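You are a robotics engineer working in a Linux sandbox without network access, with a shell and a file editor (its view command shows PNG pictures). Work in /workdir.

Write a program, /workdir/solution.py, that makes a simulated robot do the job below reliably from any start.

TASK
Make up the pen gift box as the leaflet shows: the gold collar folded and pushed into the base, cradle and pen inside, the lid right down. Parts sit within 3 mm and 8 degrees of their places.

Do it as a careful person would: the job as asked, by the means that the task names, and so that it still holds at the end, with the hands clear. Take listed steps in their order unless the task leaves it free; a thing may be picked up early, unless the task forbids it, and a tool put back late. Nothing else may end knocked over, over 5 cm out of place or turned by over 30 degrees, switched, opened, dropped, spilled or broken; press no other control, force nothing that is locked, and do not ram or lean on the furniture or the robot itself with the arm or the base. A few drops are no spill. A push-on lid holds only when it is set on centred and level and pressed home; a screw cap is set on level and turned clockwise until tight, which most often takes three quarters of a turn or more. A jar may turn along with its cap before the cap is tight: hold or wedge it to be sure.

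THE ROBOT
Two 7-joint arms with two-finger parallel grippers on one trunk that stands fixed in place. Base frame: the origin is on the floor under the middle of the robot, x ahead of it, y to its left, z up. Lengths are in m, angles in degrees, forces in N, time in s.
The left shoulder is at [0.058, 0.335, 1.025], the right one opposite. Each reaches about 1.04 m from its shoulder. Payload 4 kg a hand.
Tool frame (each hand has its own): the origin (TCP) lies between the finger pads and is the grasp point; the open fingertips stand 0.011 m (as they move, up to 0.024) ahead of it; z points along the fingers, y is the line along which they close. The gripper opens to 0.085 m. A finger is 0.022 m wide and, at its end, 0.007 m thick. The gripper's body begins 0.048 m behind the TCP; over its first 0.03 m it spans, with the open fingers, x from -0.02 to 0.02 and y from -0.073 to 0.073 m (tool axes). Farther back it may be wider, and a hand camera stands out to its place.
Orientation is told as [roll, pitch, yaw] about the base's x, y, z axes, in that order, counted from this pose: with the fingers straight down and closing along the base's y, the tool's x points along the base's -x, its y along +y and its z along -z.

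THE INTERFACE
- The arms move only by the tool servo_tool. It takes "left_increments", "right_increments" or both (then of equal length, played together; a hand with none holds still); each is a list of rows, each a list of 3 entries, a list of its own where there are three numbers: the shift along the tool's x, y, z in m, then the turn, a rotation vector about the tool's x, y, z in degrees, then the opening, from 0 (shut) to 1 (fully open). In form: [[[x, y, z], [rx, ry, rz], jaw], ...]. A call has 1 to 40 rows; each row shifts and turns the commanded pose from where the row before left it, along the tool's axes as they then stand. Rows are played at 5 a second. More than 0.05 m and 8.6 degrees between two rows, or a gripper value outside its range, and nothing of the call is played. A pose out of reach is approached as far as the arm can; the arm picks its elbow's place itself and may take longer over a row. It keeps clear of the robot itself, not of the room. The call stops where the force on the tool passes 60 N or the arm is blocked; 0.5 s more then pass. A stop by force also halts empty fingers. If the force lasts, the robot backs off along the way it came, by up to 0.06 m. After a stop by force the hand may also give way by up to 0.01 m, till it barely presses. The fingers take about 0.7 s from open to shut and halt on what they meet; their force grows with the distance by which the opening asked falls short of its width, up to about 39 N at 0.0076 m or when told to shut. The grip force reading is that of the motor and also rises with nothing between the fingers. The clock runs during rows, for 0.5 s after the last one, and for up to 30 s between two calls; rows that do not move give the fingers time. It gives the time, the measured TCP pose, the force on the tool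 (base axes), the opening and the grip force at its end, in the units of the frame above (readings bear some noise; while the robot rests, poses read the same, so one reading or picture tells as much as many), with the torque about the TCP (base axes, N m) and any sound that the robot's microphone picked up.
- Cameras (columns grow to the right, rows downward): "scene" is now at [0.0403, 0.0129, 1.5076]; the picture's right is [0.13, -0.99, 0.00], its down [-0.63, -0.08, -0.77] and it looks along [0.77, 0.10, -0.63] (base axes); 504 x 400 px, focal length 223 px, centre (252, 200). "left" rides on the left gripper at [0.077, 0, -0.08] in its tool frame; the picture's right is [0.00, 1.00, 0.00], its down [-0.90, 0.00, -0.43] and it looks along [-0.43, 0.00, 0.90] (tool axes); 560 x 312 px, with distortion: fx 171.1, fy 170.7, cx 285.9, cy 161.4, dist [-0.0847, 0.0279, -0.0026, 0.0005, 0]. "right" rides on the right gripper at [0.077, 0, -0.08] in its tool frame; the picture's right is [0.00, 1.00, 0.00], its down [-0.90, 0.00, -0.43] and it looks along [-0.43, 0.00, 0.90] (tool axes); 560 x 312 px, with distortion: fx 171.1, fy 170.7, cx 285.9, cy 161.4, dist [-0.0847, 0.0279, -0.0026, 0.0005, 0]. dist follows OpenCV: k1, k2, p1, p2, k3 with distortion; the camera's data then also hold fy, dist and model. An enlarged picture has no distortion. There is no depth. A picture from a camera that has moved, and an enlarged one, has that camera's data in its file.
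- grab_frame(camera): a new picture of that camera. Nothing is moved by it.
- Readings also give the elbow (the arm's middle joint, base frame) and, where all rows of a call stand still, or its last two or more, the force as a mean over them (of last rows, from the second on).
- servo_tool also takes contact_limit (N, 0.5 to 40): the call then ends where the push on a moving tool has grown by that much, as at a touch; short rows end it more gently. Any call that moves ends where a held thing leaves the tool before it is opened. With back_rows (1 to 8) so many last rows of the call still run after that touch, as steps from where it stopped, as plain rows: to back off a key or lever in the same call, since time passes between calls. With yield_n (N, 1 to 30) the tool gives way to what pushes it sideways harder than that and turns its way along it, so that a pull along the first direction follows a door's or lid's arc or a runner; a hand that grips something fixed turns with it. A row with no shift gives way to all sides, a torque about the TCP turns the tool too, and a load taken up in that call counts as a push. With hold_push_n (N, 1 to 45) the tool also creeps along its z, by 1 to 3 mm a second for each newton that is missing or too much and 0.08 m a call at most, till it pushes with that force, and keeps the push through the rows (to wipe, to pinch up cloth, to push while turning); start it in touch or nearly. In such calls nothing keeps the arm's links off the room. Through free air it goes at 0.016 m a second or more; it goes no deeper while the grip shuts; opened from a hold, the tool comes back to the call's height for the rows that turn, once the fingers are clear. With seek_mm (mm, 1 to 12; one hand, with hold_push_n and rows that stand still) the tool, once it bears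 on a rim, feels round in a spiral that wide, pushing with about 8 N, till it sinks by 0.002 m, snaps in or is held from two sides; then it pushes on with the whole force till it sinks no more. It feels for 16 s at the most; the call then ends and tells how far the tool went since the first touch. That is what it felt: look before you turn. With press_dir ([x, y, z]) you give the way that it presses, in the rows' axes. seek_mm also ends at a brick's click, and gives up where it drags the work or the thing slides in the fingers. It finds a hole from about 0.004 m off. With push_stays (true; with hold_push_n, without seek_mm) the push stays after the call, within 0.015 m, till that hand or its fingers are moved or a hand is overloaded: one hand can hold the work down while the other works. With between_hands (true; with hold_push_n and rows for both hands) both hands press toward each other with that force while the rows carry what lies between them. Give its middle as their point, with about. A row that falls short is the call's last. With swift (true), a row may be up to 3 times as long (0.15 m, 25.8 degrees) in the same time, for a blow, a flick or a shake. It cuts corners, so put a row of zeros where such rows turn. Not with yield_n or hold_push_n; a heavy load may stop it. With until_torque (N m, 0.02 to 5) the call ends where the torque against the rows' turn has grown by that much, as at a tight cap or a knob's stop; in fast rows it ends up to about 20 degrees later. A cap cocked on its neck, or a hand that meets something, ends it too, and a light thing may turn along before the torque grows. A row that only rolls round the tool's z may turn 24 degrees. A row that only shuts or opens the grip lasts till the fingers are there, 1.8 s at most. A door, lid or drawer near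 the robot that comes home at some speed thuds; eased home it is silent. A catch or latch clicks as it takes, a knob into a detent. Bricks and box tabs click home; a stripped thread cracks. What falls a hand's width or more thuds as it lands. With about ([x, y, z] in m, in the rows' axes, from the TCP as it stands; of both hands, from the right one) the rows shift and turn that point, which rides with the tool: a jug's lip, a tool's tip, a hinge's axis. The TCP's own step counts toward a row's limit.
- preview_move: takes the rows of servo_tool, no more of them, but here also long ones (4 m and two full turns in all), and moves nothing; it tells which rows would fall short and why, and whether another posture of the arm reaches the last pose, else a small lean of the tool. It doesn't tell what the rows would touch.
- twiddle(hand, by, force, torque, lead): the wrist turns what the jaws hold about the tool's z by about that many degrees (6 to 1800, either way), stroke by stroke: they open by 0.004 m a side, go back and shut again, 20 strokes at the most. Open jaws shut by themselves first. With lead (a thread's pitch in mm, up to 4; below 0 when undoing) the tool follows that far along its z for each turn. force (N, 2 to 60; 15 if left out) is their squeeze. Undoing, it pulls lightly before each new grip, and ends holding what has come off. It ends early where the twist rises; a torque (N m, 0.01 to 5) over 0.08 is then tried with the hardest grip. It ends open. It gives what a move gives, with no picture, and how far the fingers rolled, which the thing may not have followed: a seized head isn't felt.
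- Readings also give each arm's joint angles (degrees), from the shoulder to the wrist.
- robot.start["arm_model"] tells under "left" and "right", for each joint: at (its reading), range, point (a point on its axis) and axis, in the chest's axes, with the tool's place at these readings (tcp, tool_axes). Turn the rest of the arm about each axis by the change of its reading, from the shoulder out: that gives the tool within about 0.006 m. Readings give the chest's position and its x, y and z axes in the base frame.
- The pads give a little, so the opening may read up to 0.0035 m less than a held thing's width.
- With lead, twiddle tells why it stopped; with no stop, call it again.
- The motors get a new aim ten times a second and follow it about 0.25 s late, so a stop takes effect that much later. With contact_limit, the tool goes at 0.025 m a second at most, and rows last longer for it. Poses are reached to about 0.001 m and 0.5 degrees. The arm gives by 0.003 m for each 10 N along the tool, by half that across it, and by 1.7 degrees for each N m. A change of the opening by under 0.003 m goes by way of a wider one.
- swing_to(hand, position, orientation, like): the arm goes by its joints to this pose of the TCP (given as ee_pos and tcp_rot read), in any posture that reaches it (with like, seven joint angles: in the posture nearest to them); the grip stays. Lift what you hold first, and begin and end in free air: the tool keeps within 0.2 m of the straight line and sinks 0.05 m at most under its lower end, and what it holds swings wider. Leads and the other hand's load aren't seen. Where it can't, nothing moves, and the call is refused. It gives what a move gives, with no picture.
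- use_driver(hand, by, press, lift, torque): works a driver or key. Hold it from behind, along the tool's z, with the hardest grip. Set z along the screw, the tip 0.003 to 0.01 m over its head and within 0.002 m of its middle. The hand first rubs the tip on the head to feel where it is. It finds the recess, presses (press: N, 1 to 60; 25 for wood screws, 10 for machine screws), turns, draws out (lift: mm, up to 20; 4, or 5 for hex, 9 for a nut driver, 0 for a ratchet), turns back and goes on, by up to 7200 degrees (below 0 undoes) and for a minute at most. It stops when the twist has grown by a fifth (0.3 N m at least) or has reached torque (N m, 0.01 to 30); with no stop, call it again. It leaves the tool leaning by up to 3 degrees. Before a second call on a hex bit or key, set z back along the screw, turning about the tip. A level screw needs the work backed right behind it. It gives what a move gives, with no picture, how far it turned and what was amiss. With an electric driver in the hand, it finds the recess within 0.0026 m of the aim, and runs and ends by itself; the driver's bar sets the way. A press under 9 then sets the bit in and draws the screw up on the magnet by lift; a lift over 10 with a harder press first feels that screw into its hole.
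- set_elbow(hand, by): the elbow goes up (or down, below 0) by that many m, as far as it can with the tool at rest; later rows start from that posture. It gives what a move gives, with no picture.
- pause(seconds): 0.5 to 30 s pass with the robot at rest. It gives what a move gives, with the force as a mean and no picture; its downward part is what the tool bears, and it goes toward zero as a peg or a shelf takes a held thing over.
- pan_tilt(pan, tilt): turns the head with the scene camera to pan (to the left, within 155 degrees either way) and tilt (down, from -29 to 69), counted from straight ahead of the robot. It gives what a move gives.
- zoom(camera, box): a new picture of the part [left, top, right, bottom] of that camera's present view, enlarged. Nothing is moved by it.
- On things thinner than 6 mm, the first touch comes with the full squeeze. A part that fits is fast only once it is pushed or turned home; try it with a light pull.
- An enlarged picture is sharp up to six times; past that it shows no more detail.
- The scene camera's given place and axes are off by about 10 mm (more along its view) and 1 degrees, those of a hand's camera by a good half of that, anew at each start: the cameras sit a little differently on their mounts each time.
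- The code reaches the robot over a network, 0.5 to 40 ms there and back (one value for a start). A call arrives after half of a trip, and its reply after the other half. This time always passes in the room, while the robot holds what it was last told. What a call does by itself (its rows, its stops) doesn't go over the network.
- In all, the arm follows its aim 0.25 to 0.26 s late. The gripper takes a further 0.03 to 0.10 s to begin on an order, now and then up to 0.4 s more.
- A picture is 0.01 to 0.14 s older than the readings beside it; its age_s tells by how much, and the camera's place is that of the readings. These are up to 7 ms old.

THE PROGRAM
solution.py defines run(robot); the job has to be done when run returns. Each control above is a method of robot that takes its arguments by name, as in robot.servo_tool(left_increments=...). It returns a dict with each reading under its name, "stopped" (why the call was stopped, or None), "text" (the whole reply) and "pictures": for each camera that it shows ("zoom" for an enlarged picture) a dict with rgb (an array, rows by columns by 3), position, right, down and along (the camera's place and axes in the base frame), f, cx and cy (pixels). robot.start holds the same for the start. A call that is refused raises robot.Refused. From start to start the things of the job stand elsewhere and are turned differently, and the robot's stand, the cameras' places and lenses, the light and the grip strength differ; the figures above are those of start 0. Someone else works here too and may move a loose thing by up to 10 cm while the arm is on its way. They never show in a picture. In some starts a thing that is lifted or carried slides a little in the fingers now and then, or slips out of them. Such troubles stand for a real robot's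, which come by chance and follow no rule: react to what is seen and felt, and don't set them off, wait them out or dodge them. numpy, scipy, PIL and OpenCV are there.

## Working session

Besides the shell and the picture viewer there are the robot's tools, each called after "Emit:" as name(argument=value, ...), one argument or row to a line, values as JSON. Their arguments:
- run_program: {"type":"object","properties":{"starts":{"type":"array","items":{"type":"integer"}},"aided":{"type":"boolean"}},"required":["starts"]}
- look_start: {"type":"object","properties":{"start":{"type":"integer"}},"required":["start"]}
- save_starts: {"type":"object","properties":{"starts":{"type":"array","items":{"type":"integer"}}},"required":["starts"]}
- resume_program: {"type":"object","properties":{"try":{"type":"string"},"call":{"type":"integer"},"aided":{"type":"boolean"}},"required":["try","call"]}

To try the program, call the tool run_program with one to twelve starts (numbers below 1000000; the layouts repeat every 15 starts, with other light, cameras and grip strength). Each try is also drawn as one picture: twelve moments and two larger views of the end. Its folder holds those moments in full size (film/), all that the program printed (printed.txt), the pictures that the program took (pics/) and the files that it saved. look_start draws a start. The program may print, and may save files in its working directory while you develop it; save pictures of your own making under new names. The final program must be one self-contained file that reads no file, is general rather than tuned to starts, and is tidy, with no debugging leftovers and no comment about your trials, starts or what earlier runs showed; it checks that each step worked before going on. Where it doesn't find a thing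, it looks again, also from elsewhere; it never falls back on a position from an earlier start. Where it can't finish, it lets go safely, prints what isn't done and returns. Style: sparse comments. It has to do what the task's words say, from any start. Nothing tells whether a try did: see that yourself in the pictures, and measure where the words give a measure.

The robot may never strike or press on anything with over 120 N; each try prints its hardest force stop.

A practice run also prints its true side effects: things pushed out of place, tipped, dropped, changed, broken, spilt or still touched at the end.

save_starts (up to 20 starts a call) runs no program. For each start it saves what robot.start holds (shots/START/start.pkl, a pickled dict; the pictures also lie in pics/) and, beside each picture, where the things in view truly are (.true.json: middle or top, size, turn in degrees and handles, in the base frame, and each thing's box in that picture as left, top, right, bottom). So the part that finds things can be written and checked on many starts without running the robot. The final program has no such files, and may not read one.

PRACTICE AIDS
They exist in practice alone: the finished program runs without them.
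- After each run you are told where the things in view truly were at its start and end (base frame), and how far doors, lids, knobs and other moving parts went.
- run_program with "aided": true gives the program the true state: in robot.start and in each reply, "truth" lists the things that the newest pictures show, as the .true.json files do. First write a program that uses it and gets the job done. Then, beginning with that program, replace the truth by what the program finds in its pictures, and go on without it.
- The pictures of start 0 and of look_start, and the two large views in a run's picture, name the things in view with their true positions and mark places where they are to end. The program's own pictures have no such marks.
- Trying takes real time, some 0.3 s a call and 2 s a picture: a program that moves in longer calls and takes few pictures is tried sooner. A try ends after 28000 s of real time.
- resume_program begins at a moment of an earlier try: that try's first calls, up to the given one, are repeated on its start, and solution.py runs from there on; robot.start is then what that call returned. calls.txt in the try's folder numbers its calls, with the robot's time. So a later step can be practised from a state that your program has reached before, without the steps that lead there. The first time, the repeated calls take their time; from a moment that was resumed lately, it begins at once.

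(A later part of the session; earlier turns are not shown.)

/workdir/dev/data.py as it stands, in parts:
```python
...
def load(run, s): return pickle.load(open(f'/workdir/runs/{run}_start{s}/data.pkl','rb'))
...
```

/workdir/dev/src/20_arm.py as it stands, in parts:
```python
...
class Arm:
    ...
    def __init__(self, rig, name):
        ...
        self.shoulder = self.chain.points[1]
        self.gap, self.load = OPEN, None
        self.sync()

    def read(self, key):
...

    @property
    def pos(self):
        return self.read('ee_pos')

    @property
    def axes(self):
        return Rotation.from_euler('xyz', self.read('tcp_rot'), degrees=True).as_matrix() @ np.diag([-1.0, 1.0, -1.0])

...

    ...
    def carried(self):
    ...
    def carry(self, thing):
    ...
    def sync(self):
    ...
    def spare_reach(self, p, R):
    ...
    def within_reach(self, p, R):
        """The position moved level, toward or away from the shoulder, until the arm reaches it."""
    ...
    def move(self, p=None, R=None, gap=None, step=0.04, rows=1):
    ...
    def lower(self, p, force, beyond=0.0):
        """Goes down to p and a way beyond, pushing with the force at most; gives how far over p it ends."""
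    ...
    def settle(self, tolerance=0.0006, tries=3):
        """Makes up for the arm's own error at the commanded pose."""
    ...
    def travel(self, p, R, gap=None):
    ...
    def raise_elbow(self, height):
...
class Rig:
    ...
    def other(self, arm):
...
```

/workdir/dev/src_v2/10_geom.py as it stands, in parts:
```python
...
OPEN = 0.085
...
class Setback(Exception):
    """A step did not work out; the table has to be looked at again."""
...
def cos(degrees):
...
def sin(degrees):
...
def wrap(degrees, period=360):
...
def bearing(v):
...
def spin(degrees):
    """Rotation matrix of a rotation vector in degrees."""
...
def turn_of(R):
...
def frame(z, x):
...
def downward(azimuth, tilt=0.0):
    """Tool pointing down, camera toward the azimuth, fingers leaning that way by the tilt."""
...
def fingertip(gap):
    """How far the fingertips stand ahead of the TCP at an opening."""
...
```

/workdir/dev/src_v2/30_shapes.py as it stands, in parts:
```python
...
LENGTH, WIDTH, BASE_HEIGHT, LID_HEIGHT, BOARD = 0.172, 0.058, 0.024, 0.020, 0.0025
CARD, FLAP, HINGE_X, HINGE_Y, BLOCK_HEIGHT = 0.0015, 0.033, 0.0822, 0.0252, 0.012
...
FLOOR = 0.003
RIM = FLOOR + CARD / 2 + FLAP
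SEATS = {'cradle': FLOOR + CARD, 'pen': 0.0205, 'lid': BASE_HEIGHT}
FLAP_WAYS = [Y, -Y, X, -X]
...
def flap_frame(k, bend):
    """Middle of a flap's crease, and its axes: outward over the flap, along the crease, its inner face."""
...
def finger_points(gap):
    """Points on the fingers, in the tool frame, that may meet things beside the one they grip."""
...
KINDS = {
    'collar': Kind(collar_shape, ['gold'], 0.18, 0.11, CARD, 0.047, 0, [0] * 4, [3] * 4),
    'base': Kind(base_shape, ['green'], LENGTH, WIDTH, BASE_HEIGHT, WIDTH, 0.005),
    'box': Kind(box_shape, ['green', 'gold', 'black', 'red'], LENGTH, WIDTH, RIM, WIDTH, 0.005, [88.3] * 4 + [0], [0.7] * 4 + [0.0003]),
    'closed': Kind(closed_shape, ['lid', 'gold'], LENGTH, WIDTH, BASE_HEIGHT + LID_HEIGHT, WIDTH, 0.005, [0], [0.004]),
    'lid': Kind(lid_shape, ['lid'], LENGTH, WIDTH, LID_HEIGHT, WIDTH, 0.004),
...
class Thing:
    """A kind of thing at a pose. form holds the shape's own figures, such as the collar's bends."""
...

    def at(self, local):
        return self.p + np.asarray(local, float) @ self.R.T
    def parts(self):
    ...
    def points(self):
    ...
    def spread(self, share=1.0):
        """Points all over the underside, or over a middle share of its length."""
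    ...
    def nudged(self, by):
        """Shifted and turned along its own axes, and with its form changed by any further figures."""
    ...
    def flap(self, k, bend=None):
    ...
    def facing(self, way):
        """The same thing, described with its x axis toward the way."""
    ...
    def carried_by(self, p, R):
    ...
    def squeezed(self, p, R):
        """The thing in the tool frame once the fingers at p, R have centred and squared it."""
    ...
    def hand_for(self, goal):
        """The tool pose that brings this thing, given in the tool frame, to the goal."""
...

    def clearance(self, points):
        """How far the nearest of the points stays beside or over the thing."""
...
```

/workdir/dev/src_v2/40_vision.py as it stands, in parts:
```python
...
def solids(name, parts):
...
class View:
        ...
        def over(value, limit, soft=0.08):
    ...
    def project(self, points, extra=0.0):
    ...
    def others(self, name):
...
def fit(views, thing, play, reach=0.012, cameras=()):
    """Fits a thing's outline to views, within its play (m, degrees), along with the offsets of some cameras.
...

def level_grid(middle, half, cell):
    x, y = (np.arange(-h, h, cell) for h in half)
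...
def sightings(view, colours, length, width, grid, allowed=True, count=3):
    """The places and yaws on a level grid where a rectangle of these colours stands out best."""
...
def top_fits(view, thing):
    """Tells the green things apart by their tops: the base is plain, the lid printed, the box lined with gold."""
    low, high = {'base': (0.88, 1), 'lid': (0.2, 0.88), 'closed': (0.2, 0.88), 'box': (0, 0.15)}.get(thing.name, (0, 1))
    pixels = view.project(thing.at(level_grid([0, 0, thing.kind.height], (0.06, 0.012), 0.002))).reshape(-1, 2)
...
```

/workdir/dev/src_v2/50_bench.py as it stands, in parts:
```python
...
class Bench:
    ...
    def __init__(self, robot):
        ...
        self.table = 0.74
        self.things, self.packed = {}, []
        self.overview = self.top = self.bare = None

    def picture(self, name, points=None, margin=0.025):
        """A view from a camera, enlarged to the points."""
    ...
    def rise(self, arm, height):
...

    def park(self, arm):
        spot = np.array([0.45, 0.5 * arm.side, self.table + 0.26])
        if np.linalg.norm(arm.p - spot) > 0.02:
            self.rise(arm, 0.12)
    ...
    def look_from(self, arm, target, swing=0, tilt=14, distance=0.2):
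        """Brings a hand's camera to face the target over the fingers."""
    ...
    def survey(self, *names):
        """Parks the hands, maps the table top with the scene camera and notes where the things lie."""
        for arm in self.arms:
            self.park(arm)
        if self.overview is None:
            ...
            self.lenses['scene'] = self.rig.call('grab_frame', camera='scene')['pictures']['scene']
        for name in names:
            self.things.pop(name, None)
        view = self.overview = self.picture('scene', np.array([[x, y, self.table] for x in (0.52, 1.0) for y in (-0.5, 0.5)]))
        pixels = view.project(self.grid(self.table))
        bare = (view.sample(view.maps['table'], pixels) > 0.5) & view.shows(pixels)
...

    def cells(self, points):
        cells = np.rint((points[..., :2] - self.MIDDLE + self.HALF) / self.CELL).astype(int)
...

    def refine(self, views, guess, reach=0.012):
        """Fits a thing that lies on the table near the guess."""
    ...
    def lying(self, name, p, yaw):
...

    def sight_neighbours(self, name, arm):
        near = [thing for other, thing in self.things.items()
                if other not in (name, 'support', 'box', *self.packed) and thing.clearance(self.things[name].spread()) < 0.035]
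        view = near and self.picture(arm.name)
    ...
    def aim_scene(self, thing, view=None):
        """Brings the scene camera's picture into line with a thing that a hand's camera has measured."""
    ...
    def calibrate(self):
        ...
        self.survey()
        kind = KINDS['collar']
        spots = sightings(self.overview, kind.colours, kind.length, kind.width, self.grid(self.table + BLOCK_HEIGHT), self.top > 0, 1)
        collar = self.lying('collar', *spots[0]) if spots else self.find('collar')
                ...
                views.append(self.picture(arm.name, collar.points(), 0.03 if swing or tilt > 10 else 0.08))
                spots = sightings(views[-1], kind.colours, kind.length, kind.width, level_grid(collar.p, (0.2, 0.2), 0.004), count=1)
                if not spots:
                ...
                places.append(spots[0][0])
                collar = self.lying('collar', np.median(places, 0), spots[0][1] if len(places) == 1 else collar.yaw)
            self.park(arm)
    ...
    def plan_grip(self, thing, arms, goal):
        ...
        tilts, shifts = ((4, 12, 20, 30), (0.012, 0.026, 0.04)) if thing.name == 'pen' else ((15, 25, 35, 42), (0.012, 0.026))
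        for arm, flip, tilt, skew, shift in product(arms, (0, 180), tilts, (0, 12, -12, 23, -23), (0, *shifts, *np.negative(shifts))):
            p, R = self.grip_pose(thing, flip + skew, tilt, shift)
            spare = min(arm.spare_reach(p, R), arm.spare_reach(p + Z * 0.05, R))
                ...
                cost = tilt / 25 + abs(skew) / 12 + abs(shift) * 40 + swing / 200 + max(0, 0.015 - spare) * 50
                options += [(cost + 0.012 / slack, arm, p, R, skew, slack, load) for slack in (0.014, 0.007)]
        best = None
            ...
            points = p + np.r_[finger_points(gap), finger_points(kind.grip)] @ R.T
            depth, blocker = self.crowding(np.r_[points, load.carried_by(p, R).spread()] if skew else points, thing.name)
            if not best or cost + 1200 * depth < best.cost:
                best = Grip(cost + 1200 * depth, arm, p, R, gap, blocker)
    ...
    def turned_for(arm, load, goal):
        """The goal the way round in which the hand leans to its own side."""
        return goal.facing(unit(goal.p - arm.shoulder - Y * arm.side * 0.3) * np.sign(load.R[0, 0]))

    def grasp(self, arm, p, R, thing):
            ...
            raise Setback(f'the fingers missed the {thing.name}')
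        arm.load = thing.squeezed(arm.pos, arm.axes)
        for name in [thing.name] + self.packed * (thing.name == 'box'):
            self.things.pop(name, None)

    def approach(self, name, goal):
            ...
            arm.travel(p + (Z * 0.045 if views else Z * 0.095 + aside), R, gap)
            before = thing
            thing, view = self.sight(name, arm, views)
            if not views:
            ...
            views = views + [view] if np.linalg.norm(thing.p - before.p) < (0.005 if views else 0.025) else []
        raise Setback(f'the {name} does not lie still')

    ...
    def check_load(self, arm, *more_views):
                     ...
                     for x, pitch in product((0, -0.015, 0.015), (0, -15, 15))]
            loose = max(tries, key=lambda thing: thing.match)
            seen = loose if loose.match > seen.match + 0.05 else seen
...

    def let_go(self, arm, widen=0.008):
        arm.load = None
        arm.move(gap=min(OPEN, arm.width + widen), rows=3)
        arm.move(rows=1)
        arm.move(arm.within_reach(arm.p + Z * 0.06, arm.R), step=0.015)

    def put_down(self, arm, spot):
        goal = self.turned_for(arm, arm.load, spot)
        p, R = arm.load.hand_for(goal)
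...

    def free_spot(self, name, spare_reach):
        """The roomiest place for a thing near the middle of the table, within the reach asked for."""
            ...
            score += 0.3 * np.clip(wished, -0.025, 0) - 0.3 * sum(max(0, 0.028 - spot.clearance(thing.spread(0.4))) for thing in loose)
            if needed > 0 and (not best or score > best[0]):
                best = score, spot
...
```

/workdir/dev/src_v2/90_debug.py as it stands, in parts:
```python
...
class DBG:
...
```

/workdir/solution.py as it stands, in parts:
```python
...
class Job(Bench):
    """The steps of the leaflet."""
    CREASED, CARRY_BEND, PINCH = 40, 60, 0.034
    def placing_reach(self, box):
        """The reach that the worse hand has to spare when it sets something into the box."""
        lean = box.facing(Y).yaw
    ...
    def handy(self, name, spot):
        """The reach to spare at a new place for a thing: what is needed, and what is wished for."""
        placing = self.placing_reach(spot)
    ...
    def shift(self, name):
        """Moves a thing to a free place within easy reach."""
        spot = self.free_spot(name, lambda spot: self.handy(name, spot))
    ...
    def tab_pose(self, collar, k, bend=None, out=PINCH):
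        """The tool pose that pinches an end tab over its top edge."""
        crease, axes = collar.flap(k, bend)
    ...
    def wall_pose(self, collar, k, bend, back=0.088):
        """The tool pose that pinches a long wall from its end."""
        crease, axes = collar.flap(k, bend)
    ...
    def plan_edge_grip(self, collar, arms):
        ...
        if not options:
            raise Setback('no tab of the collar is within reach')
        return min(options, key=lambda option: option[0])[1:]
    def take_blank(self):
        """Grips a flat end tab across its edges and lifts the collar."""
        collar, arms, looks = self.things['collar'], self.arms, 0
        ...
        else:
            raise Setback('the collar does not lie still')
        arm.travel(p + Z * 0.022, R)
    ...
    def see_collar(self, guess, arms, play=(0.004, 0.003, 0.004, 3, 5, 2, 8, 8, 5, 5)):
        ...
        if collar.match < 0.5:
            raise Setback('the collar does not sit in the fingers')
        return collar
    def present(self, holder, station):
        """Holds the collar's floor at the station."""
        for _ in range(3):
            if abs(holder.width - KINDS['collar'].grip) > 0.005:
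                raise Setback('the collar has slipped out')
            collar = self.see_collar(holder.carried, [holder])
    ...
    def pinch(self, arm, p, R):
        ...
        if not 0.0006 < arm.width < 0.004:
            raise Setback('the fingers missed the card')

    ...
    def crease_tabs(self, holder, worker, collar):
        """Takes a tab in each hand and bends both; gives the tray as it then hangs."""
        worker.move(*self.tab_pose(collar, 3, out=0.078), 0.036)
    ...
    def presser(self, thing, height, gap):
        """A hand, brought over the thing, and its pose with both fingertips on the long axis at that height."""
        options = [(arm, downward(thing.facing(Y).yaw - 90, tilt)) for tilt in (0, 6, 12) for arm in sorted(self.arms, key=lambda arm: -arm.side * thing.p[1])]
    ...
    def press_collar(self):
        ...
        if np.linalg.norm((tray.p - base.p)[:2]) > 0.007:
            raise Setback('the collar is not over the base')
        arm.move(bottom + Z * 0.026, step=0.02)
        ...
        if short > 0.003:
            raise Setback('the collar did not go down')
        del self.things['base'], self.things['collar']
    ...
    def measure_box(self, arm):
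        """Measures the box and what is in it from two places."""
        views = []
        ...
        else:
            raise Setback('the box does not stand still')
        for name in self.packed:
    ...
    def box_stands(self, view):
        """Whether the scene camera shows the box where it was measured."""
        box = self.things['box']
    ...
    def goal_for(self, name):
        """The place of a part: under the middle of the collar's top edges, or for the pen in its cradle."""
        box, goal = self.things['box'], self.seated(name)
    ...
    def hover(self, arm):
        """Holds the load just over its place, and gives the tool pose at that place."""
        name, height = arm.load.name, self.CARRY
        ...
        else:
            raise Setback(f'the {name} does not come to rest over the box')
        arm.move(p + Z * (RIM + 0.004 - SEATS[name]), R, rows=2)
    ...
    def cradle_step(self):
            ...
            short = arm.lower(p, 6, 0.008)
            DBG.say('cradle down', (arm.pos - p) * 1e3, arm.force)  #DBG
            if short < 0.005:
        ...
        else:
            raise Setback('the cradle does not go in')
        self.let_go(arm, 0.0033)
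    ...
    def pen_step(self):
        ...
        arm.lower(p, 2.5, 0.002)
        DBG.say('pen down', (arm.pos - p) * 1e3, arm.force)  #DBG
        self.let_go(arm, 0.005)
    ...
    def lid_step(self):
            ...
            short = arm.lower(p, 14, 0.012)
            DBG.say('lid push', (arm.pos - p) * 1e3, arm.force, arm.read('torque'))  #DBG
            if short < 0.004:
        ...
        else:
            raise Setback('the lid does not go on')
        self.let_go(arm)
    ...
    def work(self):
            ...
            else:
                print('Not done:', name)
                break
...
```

```bash
cd /workdir; python3 - <<'EOF'
def sub(s, a, b, new):
    i = s.index(a); j = s.index(b, i) if b else len(s)
    return s[:i] + new + s[j:]
f='dev/src/30_shapes.py'; s=open(f).read()
s=s.replace("SEATS = {'cradle': FLOOR + CARD,", "SEATS = {'collar': BASE_HEIGHT, 'cradle': FLOOR + CARD,")
s=s.replace('''    def at(self, local):''','''    @property
    def lean(self):
        return np.degrees(np.arccos(min(self.R[2, 2], 1.0)))

    def at(self, local):''')
s=s.replace('''    def clearance(self, points):''','''    def covers(self, point, margin=0.0):
        return np.all(np.abs((point - self.p) @ self.R)[:2] < np.array([self.kind.length, self.kind.width]) / 2 + margin)

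    def clearance(self, points):''')
open(f,'w').write(s)

f='dev/src/40_vision.py'; s=open(f).read()
s=s.replace("{'base': (0.88, 1), 'lid': (0.2, 0.88), 'closed': (0.2, 0.88), 'box': (0, 0.15)}", "{'base': (0.8, 1), 'lid': (0.2, 0.8), 'closed': (0.2, 0.8), 'box': (0, 0.15)}")
s=s.replace('''def level_grid(''','''def best_of(things):
    return max(things, key=lambda thing: thing.match, default=None)


def level_grid(''')
open(f,'w').write(s)

f='dev/src/50_bench.py'; s=open(f).read()
s=s.replace('''        self.things, self.packed = {}, []
''','''        self.things, self.leads, self.packed = {}, {}, []
        self.box, self.bends = 'base', np.zeros(4)
''')
s=sub(s, "        for name in names:\n            self.things.pop(name, None)\n        view = self.overview", "        pixels = view.project(self.grid(self.table))",
"        view = self.overview = self.picture('scene', np.array([[x, y, self.table] for x in (0.52, 1.0) for y in (-0.5, 0.5)]))\n")
s=sub(s, "        for name in names:\n            thing = self.detect(name, view)", "    def cells(", '''        for name in set(names) & set(self.things):
            known = self.things[name]
            seen = fit([view], known, [0.006, 0.006, 0, 0, 0, 3])
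            if seen.match < 0.6 or np.linalg.norm(seen.p - known.p) > 0.012:
                self.lose(name, known.p)
                view.about = view.others(name)
        for name in names:
            thing = name not in self.things and self.detect(name, view)
            if thing:
                self.things[name] = thing
                view.about += solids(name, thing.parts())

    def lose(self, name, place):
        self.things.pop(name, None)
        self.leads[name] = place

''')
s=sub(s, "    def refine(self", "    def sight_neighbours", '''    def lying(self, name, p, yaw, height=0.0):
        return Thing(name, [*p[:2], self.table + height], spin(yaw * Z), self.bends if name == 'collar' else None)

    def on_box(self, name, p):
        return name in SEATS and self.box in self.things and self.things[self.box].covers(p, 0.005)

    def refine(self, views, guess, reach=0.012):
        """Fits a thing near the guess: lying level, unless the hands' cameras show that it leans on something."""
        name, form = guess.name, guess.kind.play
        z, roll, pitch = {'pen': (0.003, 0, 3), 'collar': (0.007, 1, 1)}.get(name, (0.0004, 0, 0))
        level = guess if z > 0.001 else Thing(name, [*guess.p[:2], self.table], spin(guess.yaw * Z), guess.form)
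        found = fit(views, level, [0.01, 0.01, z, roll, pitch, 8, *form], reach)
        if found.match < 0.8 and views[-1].camera.name != 'scene' and name in (*SEATS, self.box):
            roll, heights = 12 * (name != 'pen'), (0.012, RIM) if self.on_box(name, guess.p) else (0.012,)
            starts = [level.nudged([0, 0, height + self.table - level.p[2], 0, tilt]) for height in heights for tilt in (0, -12, 12)]
            loose = best_of(fit(views, start, [0.015, 0.015, 0.012, roll, 10, 8, *form], 0.02) for start in [guess] + starts)
            if loose.match > max(0.7, found.match + 0.15):
                found = loose
        DBG.fit('', views, found)  #DBG
        return found

    def spots(self, name, view, near=None, count=3):
        """Places and yaws where a view shows a patch like the thing."""
        kind, z = KINDS[name], self.table + (BLOCK_HEIGHT if name == 'collar' else KINDS[name].height / 2)
        grid = self.grid(z) if near is None else level_grid([*near[:2], z], (0.22, 0.22), self.CELL)
        taken = [thing.p for other, thing in self.things.items() if other != name and thing.kind.colours[0] == kind.colours[0]]
        return [(p, yaw) for p, yaw in sightings(view, kind.colours, kind.length, kind.width, grid, self.top[self.cells(grid)] > 0, count)
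                if all(np.linalg.norm((p - other)[:2]) > 0.025 for other in taken)]

    def detect(self, name, view, near=None):
        """The best match for a thing in a view, or None."""
        turns = (0, 180) if name == 'collar' and self.bends.any() else (0,)
        found = [self.refine([view], self.lying(name, p, yaw + turn, BLOCK_HEIGHT * (name == 'collar')))
                 for p, yaw in self.spots(name, view, near) for turn in turns]
        return best_of(thing for thing in found if thing.match > (0.35 if name == 'rest' else 0.5) and top_fits(view, thing))

    def nearest(self, place):
        return min([arm for arm in self.arms if not arm.load], key=lambda arm: np.linalg.norm(place - arm.shoulder))

    def find(self, name):
        """A thing as last seen; if it is missing, the hands' cameras look for it in the likely places and then all over."""
        if name not in self.things:
            places = [p for p, _ in self.spots(name, self.overview, count=2)] + [(x, y) for x in (0.62, 0.82) for y in (0.3, 0.0, -0.3)]
            for place in [self.leads[name]] + places if name in self.leads else places:
                target = np.r_[place[:2], self.table]
                arm = self.nearest(target)
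                self.park(self.rig.other(arm))
                self.look_from(arm, target, 0, 25, 0.26)
                thing = self.detect(name, self.picture(arm.name), target)
                if thing:
                    self.things[name] = thing
                    break
            else:
                raise Setback(f'the {name} is nowhere to be seen')
        return self.things[name]

    def sight(self, name, arm, earlier=()):
        """Measures a thing with a hand's camera; gives the views that agree on it, or none if it has moved."""
        guess = self.things[name]
        views = [*earlier, self.picture(arm.name, guess.points())]
        thing = self.refine(views, guess)
        if min(*thing.matches, thing.match) < 0.6:
            views, thing = [], self.detect(name, self.picture(arm.name), guess.p)
        if thing is None:
            self.lose(name, guess.p)
            raise Setback(f'the {name} is not where it was')
        self.things[name] = thing
        return views if np.linalg.norm((thing.p - guess.p)[:2]) < (0.005 if earlier else 0.025) else []

''')
s=s.replace("if other not in (name, 'support', 'box', *self.packed) and", "if other not in (name, 'support', self.box, *self.packed) and")
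s=sub(s, "        kind = KINDS['collar']\n        spots = sightings(self.overview", "        for arm in self.arms:\n            for swing", '''        spots = self.spots('collar', self.overview, count=1)
        collar = self.lying('collar', *spots[0], BLOCK_HEIGHT) if spots else self.find('collar')
        from_scene, views, places = collar.p, [], []
''')
s=s.replace("spots = sightings(views[-1], kind.colours, kind.length, kind.width, level_grid(collar.p, (0.2, 0.2), 0.004), count=1)", "spots = self.spots('collar', views[-1], collar.p, 1)")
s=s.replace("spots[0][1] if len(places) == 1 else collar.yaw)", "spots[0][1] if len(places) == 1 else collar.yaw, BLOCK_HEIGHT)")
s=s.replace('''        for arm, flip, tilt, skew, shift in product(arms, (0, 180), tilts, (0, 12, -12, 23, -23), (0, *shifts, *np.negative(shifts))):
''','''        boxed = thing.name != 'lid' and self.on_box(thing.name, thing.p)
        skews, slacks = ((0,), (min(0.007, 0.0213 - kind.grip),)) if boxed else ((0, 12, -12, 23, -23), (0.014, 0.007))
        for arm, flip, tilt, skew, shift in product(arms, (0, 180), tilts, skews, (0, *shifts, *np.negative(shifts))):
''')
s=s.replace("for slack in (0.014, 0.007)]", "for slack in slacks]")
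s=s.replace("""            depth, blocker = self.crowding(np.r_[points, load.carried_by(p, R).spread()] if skew else points, thing.name)
""","""            points = np.r_[points, load.carried_by(p, R).spread()] if skew else points
            depth, blocker = self.crowding(points, thing.name, *[self.box] * self.on_box(thing.name, thing.p))
""")
s=s.replace("* np.sign(load.R[0, 0]))", "* np.sign(load.R[0, 0] + load.R[2, 0]))")
s=s.replace('''        arm.load = thing.squeezed(arm.pos, arm.axes)
        for name in [thing.name] + self.packed * (thing.name == 'box'):
''','''        arm.load, arm.origin = thing.squeezed(arm.pos, arm.axes), thing
        for name in [thing.name] + self.packed * (thing.name == self.box):
''')
s=sub(s, "            before = thing\n            thing, view = self.sight(name, arm, views)", "        raise Setback(f'the {name} does not lie still')", '''            views = self.sight(name, arm, views)
            thing = self.things[name]
            if len(views) == 1:
                self.sight_neighbours(name, arm)
''')
s=s.replace("loose = max(tries, key=lambda thing: thing.match)", "loose = best_of(tries)")
s=sub(s, "    def let_go(self", "    def put_down", '''    def let_go(self, arm, widen=0.008):
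        way = -arm.R[:, 2] if arm.gap == 0 else Z
        arm.load = None
        arm.move(gap=min(OPEN, arm.width + widen), rows=3)
        arm.move(rows=1)
        arm.move(arm.within_reach(arm.p + way * 0.06, arm.R), step=0.015)

''')
s=s.replace('''    def free_spot(self''','''    def put_back(self, arm):
        """Sets the load down by feel: where it came from, or else in a free place."""
        name, origin = arm.load.name, arm.origin

        def pose(spot):
            ways = [arm.load.hand_for(spot.facing(way * spot.R[:, 0])) for way in (1, -1)]
            return min(ways, key=lambda way: np.linalg.norm(turn_of(way[1] @ arm.R.T)) + 360 * (arm.spare_reach(way[0] + Z * 0.03, way[1]) < 0))

        def reach(spot):
            return arm.spare_reach(*pose(spot)) - 0.005

        usable = reach(origin) > 0 and origin.lean < 5 and not self.crowding(origin.spread(), 'support', 'rest')[1]
        p, R = pose(origin if usable else self.free_spot(name, lambda spot: (reach(spot), 0)))
        arm.move(arm.within_reach(arm.p + Z * max(0.0, self.table + self.CARRY - arm.carried.p[2]), arm.R), step=0.02)
        arm.travel(p + Z * self.CARRY, R)
        arm.lower(p, 2.5, 0.005)
        self.things[name] = arm.carried
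        self.let_go(arm, 0.016 if arm.gap == 0 else 0.007)

    def free_spot(self''')
s=s.replace('''            if needed > 0 and (not best or score > best[0]):''','''            if needed > 0 and (not best or score > best[0]) and not self.crowding(spot.spread(), name)[1]:''')
s=s.replace('''    def park(self, arm):
        spot = np.array([0.45, 0.5 * arm.side, self.table + 0.26])
        if np.linalg.norm(arm.p - spot) > 0.02:''','''    def park(self, arm):
        spot = np.array([0.45, 0.5 * arm.side, self.table + 0.26])
        if not arm.load and np.linalg.norm(arm.p - spot) > 0.02:''')
open(f,'w').write(s)

f='dev/src/20_arm.py'; s=open(f).read()
s=s.replace("self.gap, self.load = OPEN, None", "self.gap, self.load, self.origin = OPEN, None, None")
s=s.replace('''    @property
    def astray(self):''','''    @property
    def gripping(self):
        return self.width > self.gap + (0.0006 if self.gap == 0 else 0.002)

    @property
    def astray(self):''')
open(f,'w').write(s)
EOF
cat > dev/src/60_job.py <<'EOF'
class Job(Bench):
    """The steps of the leaflet."""
    CREASED, SPRUNG, PINCH = 40, 53, 0.034

    def __init__(self, robot):
        super().__init__(robot)
        self.measured = None

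    def placing_reach(self, box):
        """The reach that the worse hand has to spare when it sets something into the box."""
        lean = box.facing(Y).yaw
        return min(arm.spare_reach(box.p + Z * 0.11, downward(lean + 90 + 90 * arm.side, 25)) for arm in self.arms)

    def tray_reach(self, arm, base):
        tray = Thing('collar', base.p + Z * self.CARRY, base.facing(Y * arm.side).R, [self.SPRUNG] * 4)
        return arm.spare_reach(*self.tab_pose(arm, tray, 2))

    def working_reach(self, box):
        """The reach to spare for the next work on the box where it stands."""
        if abs(wrap(box.yaw - 90, 180)) > 35:
            return -1.0
        if box.name != 'base':
            return self.placing_reach(box)
        pressing = max(arm.spare_reach(box.p + Z * 0.06, downward(box.facing(Y).yaw - 90, 12)) for arm in self.arms)
        return min(pressing, max(self.tray_reach(arm, box) for arm in self.arms))

    def handy(self, spot):
        """The reach to spare at a new place for a thing: what is needed, and what is wished for."""
        placing = self.placing_reach(spot)
        return (self.working_reach(spot) - 0.01, placing - 0.025) if spot.name == self.box else (placing + 0.1, 0)

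    def shift(self, name):
        """Moves a thing to a free place within easy reach."""
        spot = self.free_spot(name, self.handy)
        arm = self.take(name, self.approach(name, spot))
        self.put_down(arm, spot)
        if name == self.box:
            self.measure_box(arm)
        self.park(arm)

    def seated(self, name):
        box = self.things[self.box]
        return Thing(name, box.at(Z * SEATS[name]), box.R)

    def measure_box(self, arm):
        """Measures the box and what is in it from two places."""
        views = []
        for _ in range(6):
            self.things.update({name: self.seated(name) for name in self.packed})
            self.look_from(arm, self.things[self.box].p + Z * 0.02, 0, 42 if views else 14)
            views = self.sight(self.box, arm, views)
            if len(views) == 2:
                break
        else:
            raise Setback('the box does not stand still')
        for name in self.packed:
            self.things[name] = fit(views, self.seated(name), [0.003, 0.001, 0.002, 0, 1.5, 1], 0.005)
            DBG.fit('packed', views, self.things[name])  #DBG
        self.measured = self.things[self.box]
        self.aim_scene(self.measured)

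    def box_stands(self, view):
        """Whether the scene camera shows the box where it was measured."""
        box = self.measured
        if not box or box is not self.things.get(self.box):
            return False
        seen = fit([view], box, [0.008, 0.008, 0, 0, 0, 4], 0.008)
        DBG.say('stands', seen.match, (seen.p - box.p) * 1e3, wrap(seen.yaw - box.yaw, 180))  #DBG
        return seen.match > 0.45 and np.linalg.norm(seen.p - box.p) < 0.0025 and abs(wrap(seen.yaw - box.yaw)) < 2

    def prepare(self):
        """Looks over the table and sees to it that the box stands measured and within reach."""
        loose = [name for name in SEATS if name not in self.packed and (name != 'collar' or self.box == 'base')]
        self.survey(self.box, *loose, 'rest')
        if not self.box_stands(self.overview):
            self.measured = None
        for _ in range(4):
            box = self.find(self.box)
            if self.working_reach(box) < 0.003:
                self.shift(self.box)
            elif box is not self.measured:
                self.measure_box(self.nearest(box.p))
            else:
                return
        raise Setback('the box does not stay within reach')

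    def goal_for(self, name):
        """The place of a part: under the middle of the collar's top edges, or for the pen in its cradle."""
        box, shift = self.things[self.box], [0, 0]
        if name == 'pen':
            shift = (self.things['cradle'].p - box.p) @ box.R * [0.5, 0.5, 0]
        elif name != 'collar':
            edges = [crease + axes[:, 0] * FLAP for crease, axes in (flap_frame(k, box.form[k]) for k in range(4))]
            shift = [(edges[2][0] + edges[3][0]) / 2, (edges[0][1] + edges[1][1]) / 2]
        return self.seated(name).nudged(shift)

    def fetch(self, name):
        grip = self.approach(name, self.goal_for(name))
        if grip.blocker in (self.box, *SEATS):
            self.shift(grip.blocker)
            grip = self.approach(name, self.goal_for(name))
        return self.take(name, grip)

    def hover(self, arm):
        """Holds the load just over its place, and gives the tool pose at that place."""
        name, height, top = arm.load.name, self.CARRY, KINDS[self.box].height
        for _ in range(7):
            goal = self.turned_for(arm, arm.load, self.goal_for(name))
            p, R = arm.load.hand_for(goal)
            if arm.spare_reach(p + Z * (top - SEATS[name]), R) < -0.004:
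                raise Setback('the box is out of reach')
            arm.travel(p + Z * (height - SEATS[name]), R)
            view = self.picture('scene', np.r_[self.things[self.box].points(), arm.carried.points()], 0.02)
            if not self.box_stands(view):
                arm.travel(arm.p + Y * arm.side * 0.26 + Z * (self.CARRY + 0.02 - height), R)
                self.measure_box(self.rig.other(arm))
                self.park(self.rig.other(arm))
                height = self.CARRY
                continue
            if name == 'collar':
                arm.carry(self.see_collar(arm.carried, arm, view))
            else:
                self.check_load(arm, view)
            before, (p, R) = (p, R), arm.load.hand_for(goal)
            if np.linalg.norm(p - before[0]) < 0.002 and np.linalg.norm(turn_of(R @ before[1].T)) < 1.5 and height < self.CARRY:
                break
            height = top + 0.012
        else:
            raise Setback(f'the {name} does not come to rest over the box')
        arm.move(p + Z * (top + 0.004 - SEATS[name]), R, rows=2)
        arm.settle(0.0005, 4)
        return p, R

    def presser(self, thing, height, gap):
        """A hand, brought over the thing, and its pose with both fingertips on the long axis at that height."""
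        arms = sorted(self.arms, key=lambda arm: -arm.side * thing.p[1])
        options = [(arm, downward(thing.facing(Y).yaw - 90, tilt)) for tilt in (0, 6, 12) for arm in arms]
        arm, R = next((option for option in options if option[0].spare_reach(thing.p + Z * 0.07, option[1]) > 0), options[-2])
        self.park(self.rig.other(arm))
        p = thing.p + Z * (height + 0.011 * abs(R[2, 0])) - R[:, 2] * fingertip(gap)
        self.rise(arm, 0.1)
        arm.travel(np.r_[p[:2], self.table + 0.12], R, gap)
        return arm, p, R

    def tab_pose(self, arm, collar, k, bend=None, out=PINCH):
        """The tool pose that pinches an end tab over its top edge."""
        crease, axes = collar.flap(k, bend)
        return crease + axes[:, 0] * out, frame(-axes[:, 0], -arm.side * axes[:, 1])

    def wall_pose(self, collar, k, bend, back=0.088):
        """The tool pose that pinches a long wall from its end."""
        crease, axes = collar.flap(k, bend)
        away = np.sign(collar.flap(k, 0)[1][0, 0])
        return crease + axes[:, 0] * 0.021 - collar.R[:, 0] * back, frame(collar.R[:, 0], axes[:, 0] * away)

    def plan_edge_grip(self, collar, arms):
        options = []
        for arm, way, tilt in product(arms, (1, -1), (0, 14)):
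            turned = collar.facing(collar.R[:, 0] * way)
            crease, axes = turned.flap(2)
            R = downward(turned.yaw + 180, tilt)
            edge = crease + axes[:, 0] * 0.021
            p = edge - R[:, 2] * (fingertip(0.047) - 0.009)
            p[2] = max(p[2], self.table + fingertip(0.047) * cos(tilt) + 0.011 * sin(tilt))
            swing = wrap(bearing(R[:, 0]) - bearing(p - arm.shoulder))
            spare = arm.spare_reach(p + Z * 0.05, R)
            if turned.form[2] < 20 and spare > 0 and abs(swing) < 130:
                depth, _ = self.crowding(p + finger_points(0.064) @ R.T, 'collar', 'support')
                options.append((tilt / 14 + abs(swing) / 90 + max(0, 0.03 - spare) * 30 + 1200 * depth, arm, p, R, turned))
        if not options:
            raise Setback('no tab of the collar is within reach')
        return min(options, key=lambda option: option[0])[1:]

    def take_blank(self):
        """Grips a flat end tab across its edges and lifts the collar."""
        views = []
        for _ in range(7):
            arm, p, R, collar = self.plan_edge_grip(self.things['collar'], [arm] if views else self.arms)
            if len(views) == 2:
                break
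            self.park(self.rig.other(arm))
            self.rise(arm, 0.07)
            arm.travel(p + Z * (0.05 if views else 0.11), R, 0.064)
            views = self.sight('collar', arm, views)
        else:
            raise Setback('the collar does not lie still')
        arm.travel(p + Z * 0.022, R)
        self.grasp(arm, p, R, collar)
        arm.move(arm.p + Z * 0.05, step=0.012)
        return arm

    def take_tray(self):
        """Pinches a tab of the creased collar and lifts it."""
        views = []
        for _ in range(7):
            collar, base = self.things['collar'], self.things['base']
            options = [(arm, collar.facing(way * collar.R[:, 0])) for arm in self.arms for way in (1, -1) if self.tray_reach(arm, base) > 0]
            poses = [(arm, tray, *self.tab_pose(arm, tray, 2, out=0.04)) for arm, tray in options]
            poses = [(abs(wrap(bearing(R[:, 0]) - bearing(p - arm.shoulder))), arm, tray, p, R)
                     for arm, tray, p, R in poses if min(arm.spare_reach(p - R[:, 2] * back, R) for back in (0, 0.04)) > 0]
            if not poses:
                raise Setback('no tab of the collar is within reach')
            _, arm, tray, p, R = min(poses, key=lambda pose: pose[0])
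            if len(views) == 2:
                break
            self.park(self.rig.other(arm))
            self.look_from(arm, collar.p, 0, 38 if views else 10)
            views = self.sight('collar', arm, views)
        else:
            raise Setback('the collar does not lie still')
        arm.travel(p - R[:, 2] * 0.04 + Z * 0.04, R, 0.016)
        arm.move(p - R[:, 2] * 0.04, R)
        self.pinch(arm, p, R)
        arm.carry(tray)
        arm.origin = self.things.pop('collar')
        arm.move(arm.within_reach(p + Z * self.CARRY, R), step=0.012)
        return arm

    def see_collar(self, guess, arm, *more_views):
        """Measures the collar in the hands; it may droop from the tab at its +x end."""
        views, play = [*more_views, self.picture(arm.name, guess.points(), 0.015)], (0.004, 0.003, 0.004, 3, 5, 2, 8, 8, 5, 5)
        collar = fit(views, guess, play, 0.012)
        if collar.match < 0.75:
            collar = best_of([collar] + [fit(views, guess.nudged([0, 0, -0.0016 * droop, 0, -droop]), play, 0.02) for droop in (-10, 0, 10, 20)])
        DBG.fit('held', views, collar)  #DBG
        if collar.match < 0.5:
            raise Setback('the collar does not sit in the fingers')
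        self.bends = collar.form
        return collar

    def present(self, holder, station):
        """Holds the collar's floor at the station."""
        for _ in range(3):
            if not holder.gripping:
                raise Setback('the collar has slipped out')
            collar = self.see_collar(holder.carried, holder)
            holder.carry(collar)
            if np.linalg.norm(collar.at(-X * HINGE_X) - station.at(-X * HINGE_X)) < 0.0025 and np.linalg.norm(collar.p - station.p) < 0.002:
                break
            holder.sync()
            holder.move(*holder.load.hand_for(station), rows=3)
            holder.move(rows=1)
        return collar

    def pinch(self, arm, p, R):
        arm.settle(0.001)
        arm.move(p, R, step=0.015)
        arm.move(gap=0.0, rows=5)
        arm.move(rows=2)
        DBG.say('pinch', arm.name, arm.width, arm.force, self.rig.other(arm).force)  #DBG
        if not 0.0006 < arm.width < 0.004:
            raise Setback('the fingers missed the card')

    def crease_wall(self, holder, worker, collar, k):
        start = collar.form[k]
        worker.move(*self.wall_pose(collar, k, start, 0.135), 0.032)
        self.pinch(worker, *self.wall_pose(collar, k, start))
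        bends = [*np.linspace(start, 112, 19)[1:], *np.linspace(112, 60, 8)[1:]]
        holder.load.form[k] = self.bends[k] = self.SPRUNG
        self.rig.play({worker: [(*self.wall_pose(collar, k, bend), 0.0) for bend in bends]})
        worker.move(gap=0.017, rows=3)
        worker.move(worker.p - collar.R[:, 0] * 0.06)

    def crease_tabs(self, holder, worker, collar):
        """Takes a tab in each hand and bends both; gives the tray as it then hangs."""
        worker.move(*self.tab_pose(worker, collar, 3, out=0.078), 0.036)
        self.pinch(worker, *self.tab_pose(worker, collar, 3))
        worker.carry(collar)
        worker.origin, holder.load = holder.origin, None
        holder.move(gap=0.068, rows=3)
        holder.move(holder.p + Z * 0.04)
        seen = self.see_collar(collar.nudged([0, 0, -0.005, 0, 3.5, 0, 0, 0, -3.5, 3.5]), holder)
        holder.move(holder.p + collar.R[:, 0] * 0.05)
        holder.travel(*self.tab_pose(holder, seen, 2, out=0.09), 0.036)
        holder.raise_elbow(self.table + 0.4)
        self.pinch(holder, *self.tab_pose(holder, seen, 2))
        holder.carry(seen)
        holder.move(*self.tab_pose(holder, collar, 2, seen.form[2]), rows=3)
        turns = [(seen.form[2], collar.form[3]), (55, 115), (115, 55), (self.SPRUNG, self.SPRUNG)]
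        bends = np.vstack([np.linspace(a, b, int(np.abs(np.subtract(a, b)).max() / 5) + 2)[1:] for a, b in zip(turns, turns[1:])])
        self.bends = np.r_[collar.form[:2], self.SPRUNG, self.SPRUNG]
        self.rig.play({arm: [(*self.tab_pose(arm, collar, k, bend), 0.0) for bend in bends[:, k - 2]] for arm, k in ((holder, 2), (worker, 3))})
        DBG.say('swept', holder.force, worker.force)  #DBG
        return Thing('collar', collar.p, collar.R, self.bends)

    def fold_collar(self):
        """Creases all four walls in the air; gives the hand that then holds the tray by a tab."""
        holder = self.take_blank()
        worker = self.rig.other(holder)
        station = Thing('collar', [0.6, 0, self.table + 0.144], spin(90 * holder.side * Z))
        holder.travel(*holder.load.hand_for(station))
        p, R = self.wall_pose(station, 0, 0, 0.17)
        worker.travel(p + Z * 0.04, R, 0.032)
        collar = self.present(holder, station)
        for k in sorted((0, 1), key=lambda k: station.flap(k, 0)[0][0]):
            for _ in range(3):
                if collar.form[k] < self.CREASED:
                    self.crease_wall(holder, worker, collar, k)
                    collar = self.present(holder, station)
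        tray = self.crease_tabs(holder, worker, collar)
        carrier = max(self.arms, key=lambda arm: self.tray_reach(arm, self.things['base']))
        carrier.carry(tray.facing(Y * carrier.side))
        self.let_go(self.rig.other(carrier), 0.016)
        self.park(self.rig.other(carrier))
        return carrier

    def set_tray(self, arm):
        arm.carry(self.see_collar(arm.carried, arm))
        p, R = self.hover(arm)
        arm.move(p, R, step=0.002)
        DBG.say('tray down', (arm.pos - p) * 1e3, arm.force, DBG.where('base', 'collar'))  #DBG
        self.things['collar'] = arm.carried
        self.let_go(arm, 0.016)

    def on_rim(self, tray):
        base = self.things['base'].facing(tray.R[:, 0])
        return min(tray.form) > self.CREASED and all(np.linalg.norm(tray.at(end) - base.at(end + Z * BASE_HEIGHT)) < 0.0055 for end in (X * HINGE_X, -X * HINGE_X))

    def press_collar(self):
        base = self.things['base']
        arm, bottom, R = self.presser(base, FLOOR + CARD, 0.076)
        tray = self.things['collar'] = self.see_collar(self.things['collar'], arm)
        if not self.on_rim(tray):
            raise Setback('the collar is not over the base')
        arm.move(bottom + Z * 0.026, step=0.02)
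        arm.settle(0.001)
        short = arm.lower(bottom, 20, 0.016)
        DBG.say('pressed', short, arm.force, arm.width, (arm.pos-bottom)*1e3, DBG.where('base'))  #DBG
        arm.move(np.r_[bottom[:2], arm.pos[2] + 0.012], step=0.006)
        self.rise(arm, 0.12)
        if short > 0.003:
            raise Setback('the collar did not go down')
        del self.things['base'], self.things['collar']
        self.box, self.things['box'] = 'box', Thing('box', base.p, base.R)
        self.measure_box(arm)

    def collar_step(self):
        self.prepare()
        if self.box == 'base':
            collar = self.find('collar')
            self.set_tray(self.take_tray() if min(collar.form[2:]) > 20 else self.fold_collar())
            self.press_collar()

    def check_packed(self, name):
        """Gives up on a part that the last measurement does not show in its place."""
        part, seat = self.things[name], self.seated(name)
        off = (part.p - seat.p) @ seat.R
        if part.match < 0.55 or np.hypot(*off[:2]) > 0.0026 or off[2] > 0.004:
            self.packed.remove(name)
            raise Setback(f'the {name} is not in its place')

    def pack(self, name, insert):
        self.prepare()
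        if name not in self.packed:
            arm = self.fetch(name)
            insert(arm)
            self.packed.append(name)
            self.measure_box(arm)
        self.check_packed(name)

    def insert_cradle(self, arm):
        for _ in range(4):
            p, R = self.hover(arm)
            short = arm.lower(p, 6, 0.008)
            DBG.say('cradle down', (arm.pos - p) * 1e3, arm.force)  #DBG
            if short < 0.008:
                return self.let_go(arm, 0.0033)
            arm.move(p + Z * self.CARRY, step=0.015)
        raise Setback('the cradle does not go in')

    def insert_pen(self, arm):
        p, R = self.hover(arm)
        arm.move(p + Z * 0.008, rows=3)
        arm.settle(0.0005)
        arm.lower(p, 2.5, 0.002)
        DBG.say('pen down', (arm.pos - p) * 1e3, arm.force)  #DBG
        self.let_go(arm, 0.005)

    def insert_lid(self, arm):
        for _ in range(4):
            p, R = self.hover(arm)
            short = arm.lower(p, 14, 0.012)
            DBG.say('lid push', (arm.pos - p) * 1e3, arm.force, arm.read('torque'))  #DBG
            if short < 0.004:
                return self.let_go(arm)
            arm.move(p + Z * 0.04, step=0.01)
        raise Setback('the lid does not go on')

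    def lid_step(self):
        self.prepare()
        if self.box == 'box':
            self.insert_lid(self.fetch('lid'))
            box = self.things['box']
            self.box, self.packed = 'closed', []
            self.things = {'closed': Thing('closed', box.p, box.R)}
        arm, top, _ = self.presser(self.things['closed'], BASE_HEIGHT + LID_HEIGHT, 0.076)
        arm.move(top + Z * 0.014, step=0.02)
        short = arm.lower(top - Z * 0.003, 12, 0.008) - 0.003
        DBG.say('lid press', short, arm.force, arm.read('torque'))  #DBG
        self.rise(arm, 0.1)
        self.measure_box(arm)
        if short > 0.003 or self.measured.form[0] > 0.003:
            raise Setback('the lid is not right down')

    def recover(self):
        """Frees the hands: what they still hold is set down, what they have lost is noted."""
        for arm in self.arms:
            arm.sync()
        carrier = max(self.arms, key=lambda arm: (arm.gripping, bool(arm.load)))
        helper = self.rig.other(carrier)
        held = next((arm.carried for arm in (carrier, helper) if arm.load), None)
        if held and carrier.gripping:
            carrier.carry(held)
            carrier.origin = carrier.origin if helper.load is None else helper.origin
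        elif held:
            self.lose(held.name, held.p)
        for arm in (helper, carrier):
            if arm.load and arm is carrier and arm.gripping:
                self.put_back(arm)
            elif arm.load or arm.gap == 0:
                self.let_go(arm, 0.016 if arm.gap == 0 else 0.0033)
            self.park(arm)

    def work(self):
        steps = {'measuring the table': self.calibrate,
                 'collar': self.collar_step,
                 'cradle': lambda: self.pack('cradle', self.insert_cradle),
                 'pen': lambda: self.pack('pen', self.insert_pen),
                 'lid': self.lid_step}
        left, setbacks = list(steps), 0
        while left and setbacks < 5:
            try:
                if setbacks:
                    self.recover()
                DBG.step(left[0])  #DBG
                steps[left[0]]()
                DBG.say('DONE', left[0], DBG.where('base', 'collar', 'cradle', 'pen', 'lid'))  #DBG
                left, setbacks = left[1:], 0
            except Setback as why:
                print(f'{left[0]}: {why}')
                DBG.trace()  #DBG
                setbacks += 1
        with suppress(Setback):
            self.recover()
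        print('Not done: ' + ', '.join(left) if left else 'The gift box is made up.')


def run(robot):
    DBG.begin(robot)  #DBG
    Job(robot).work()
    DBG.end()  #DBG


EOF
python3 dev/build.py
```

```text
1650 lines
```

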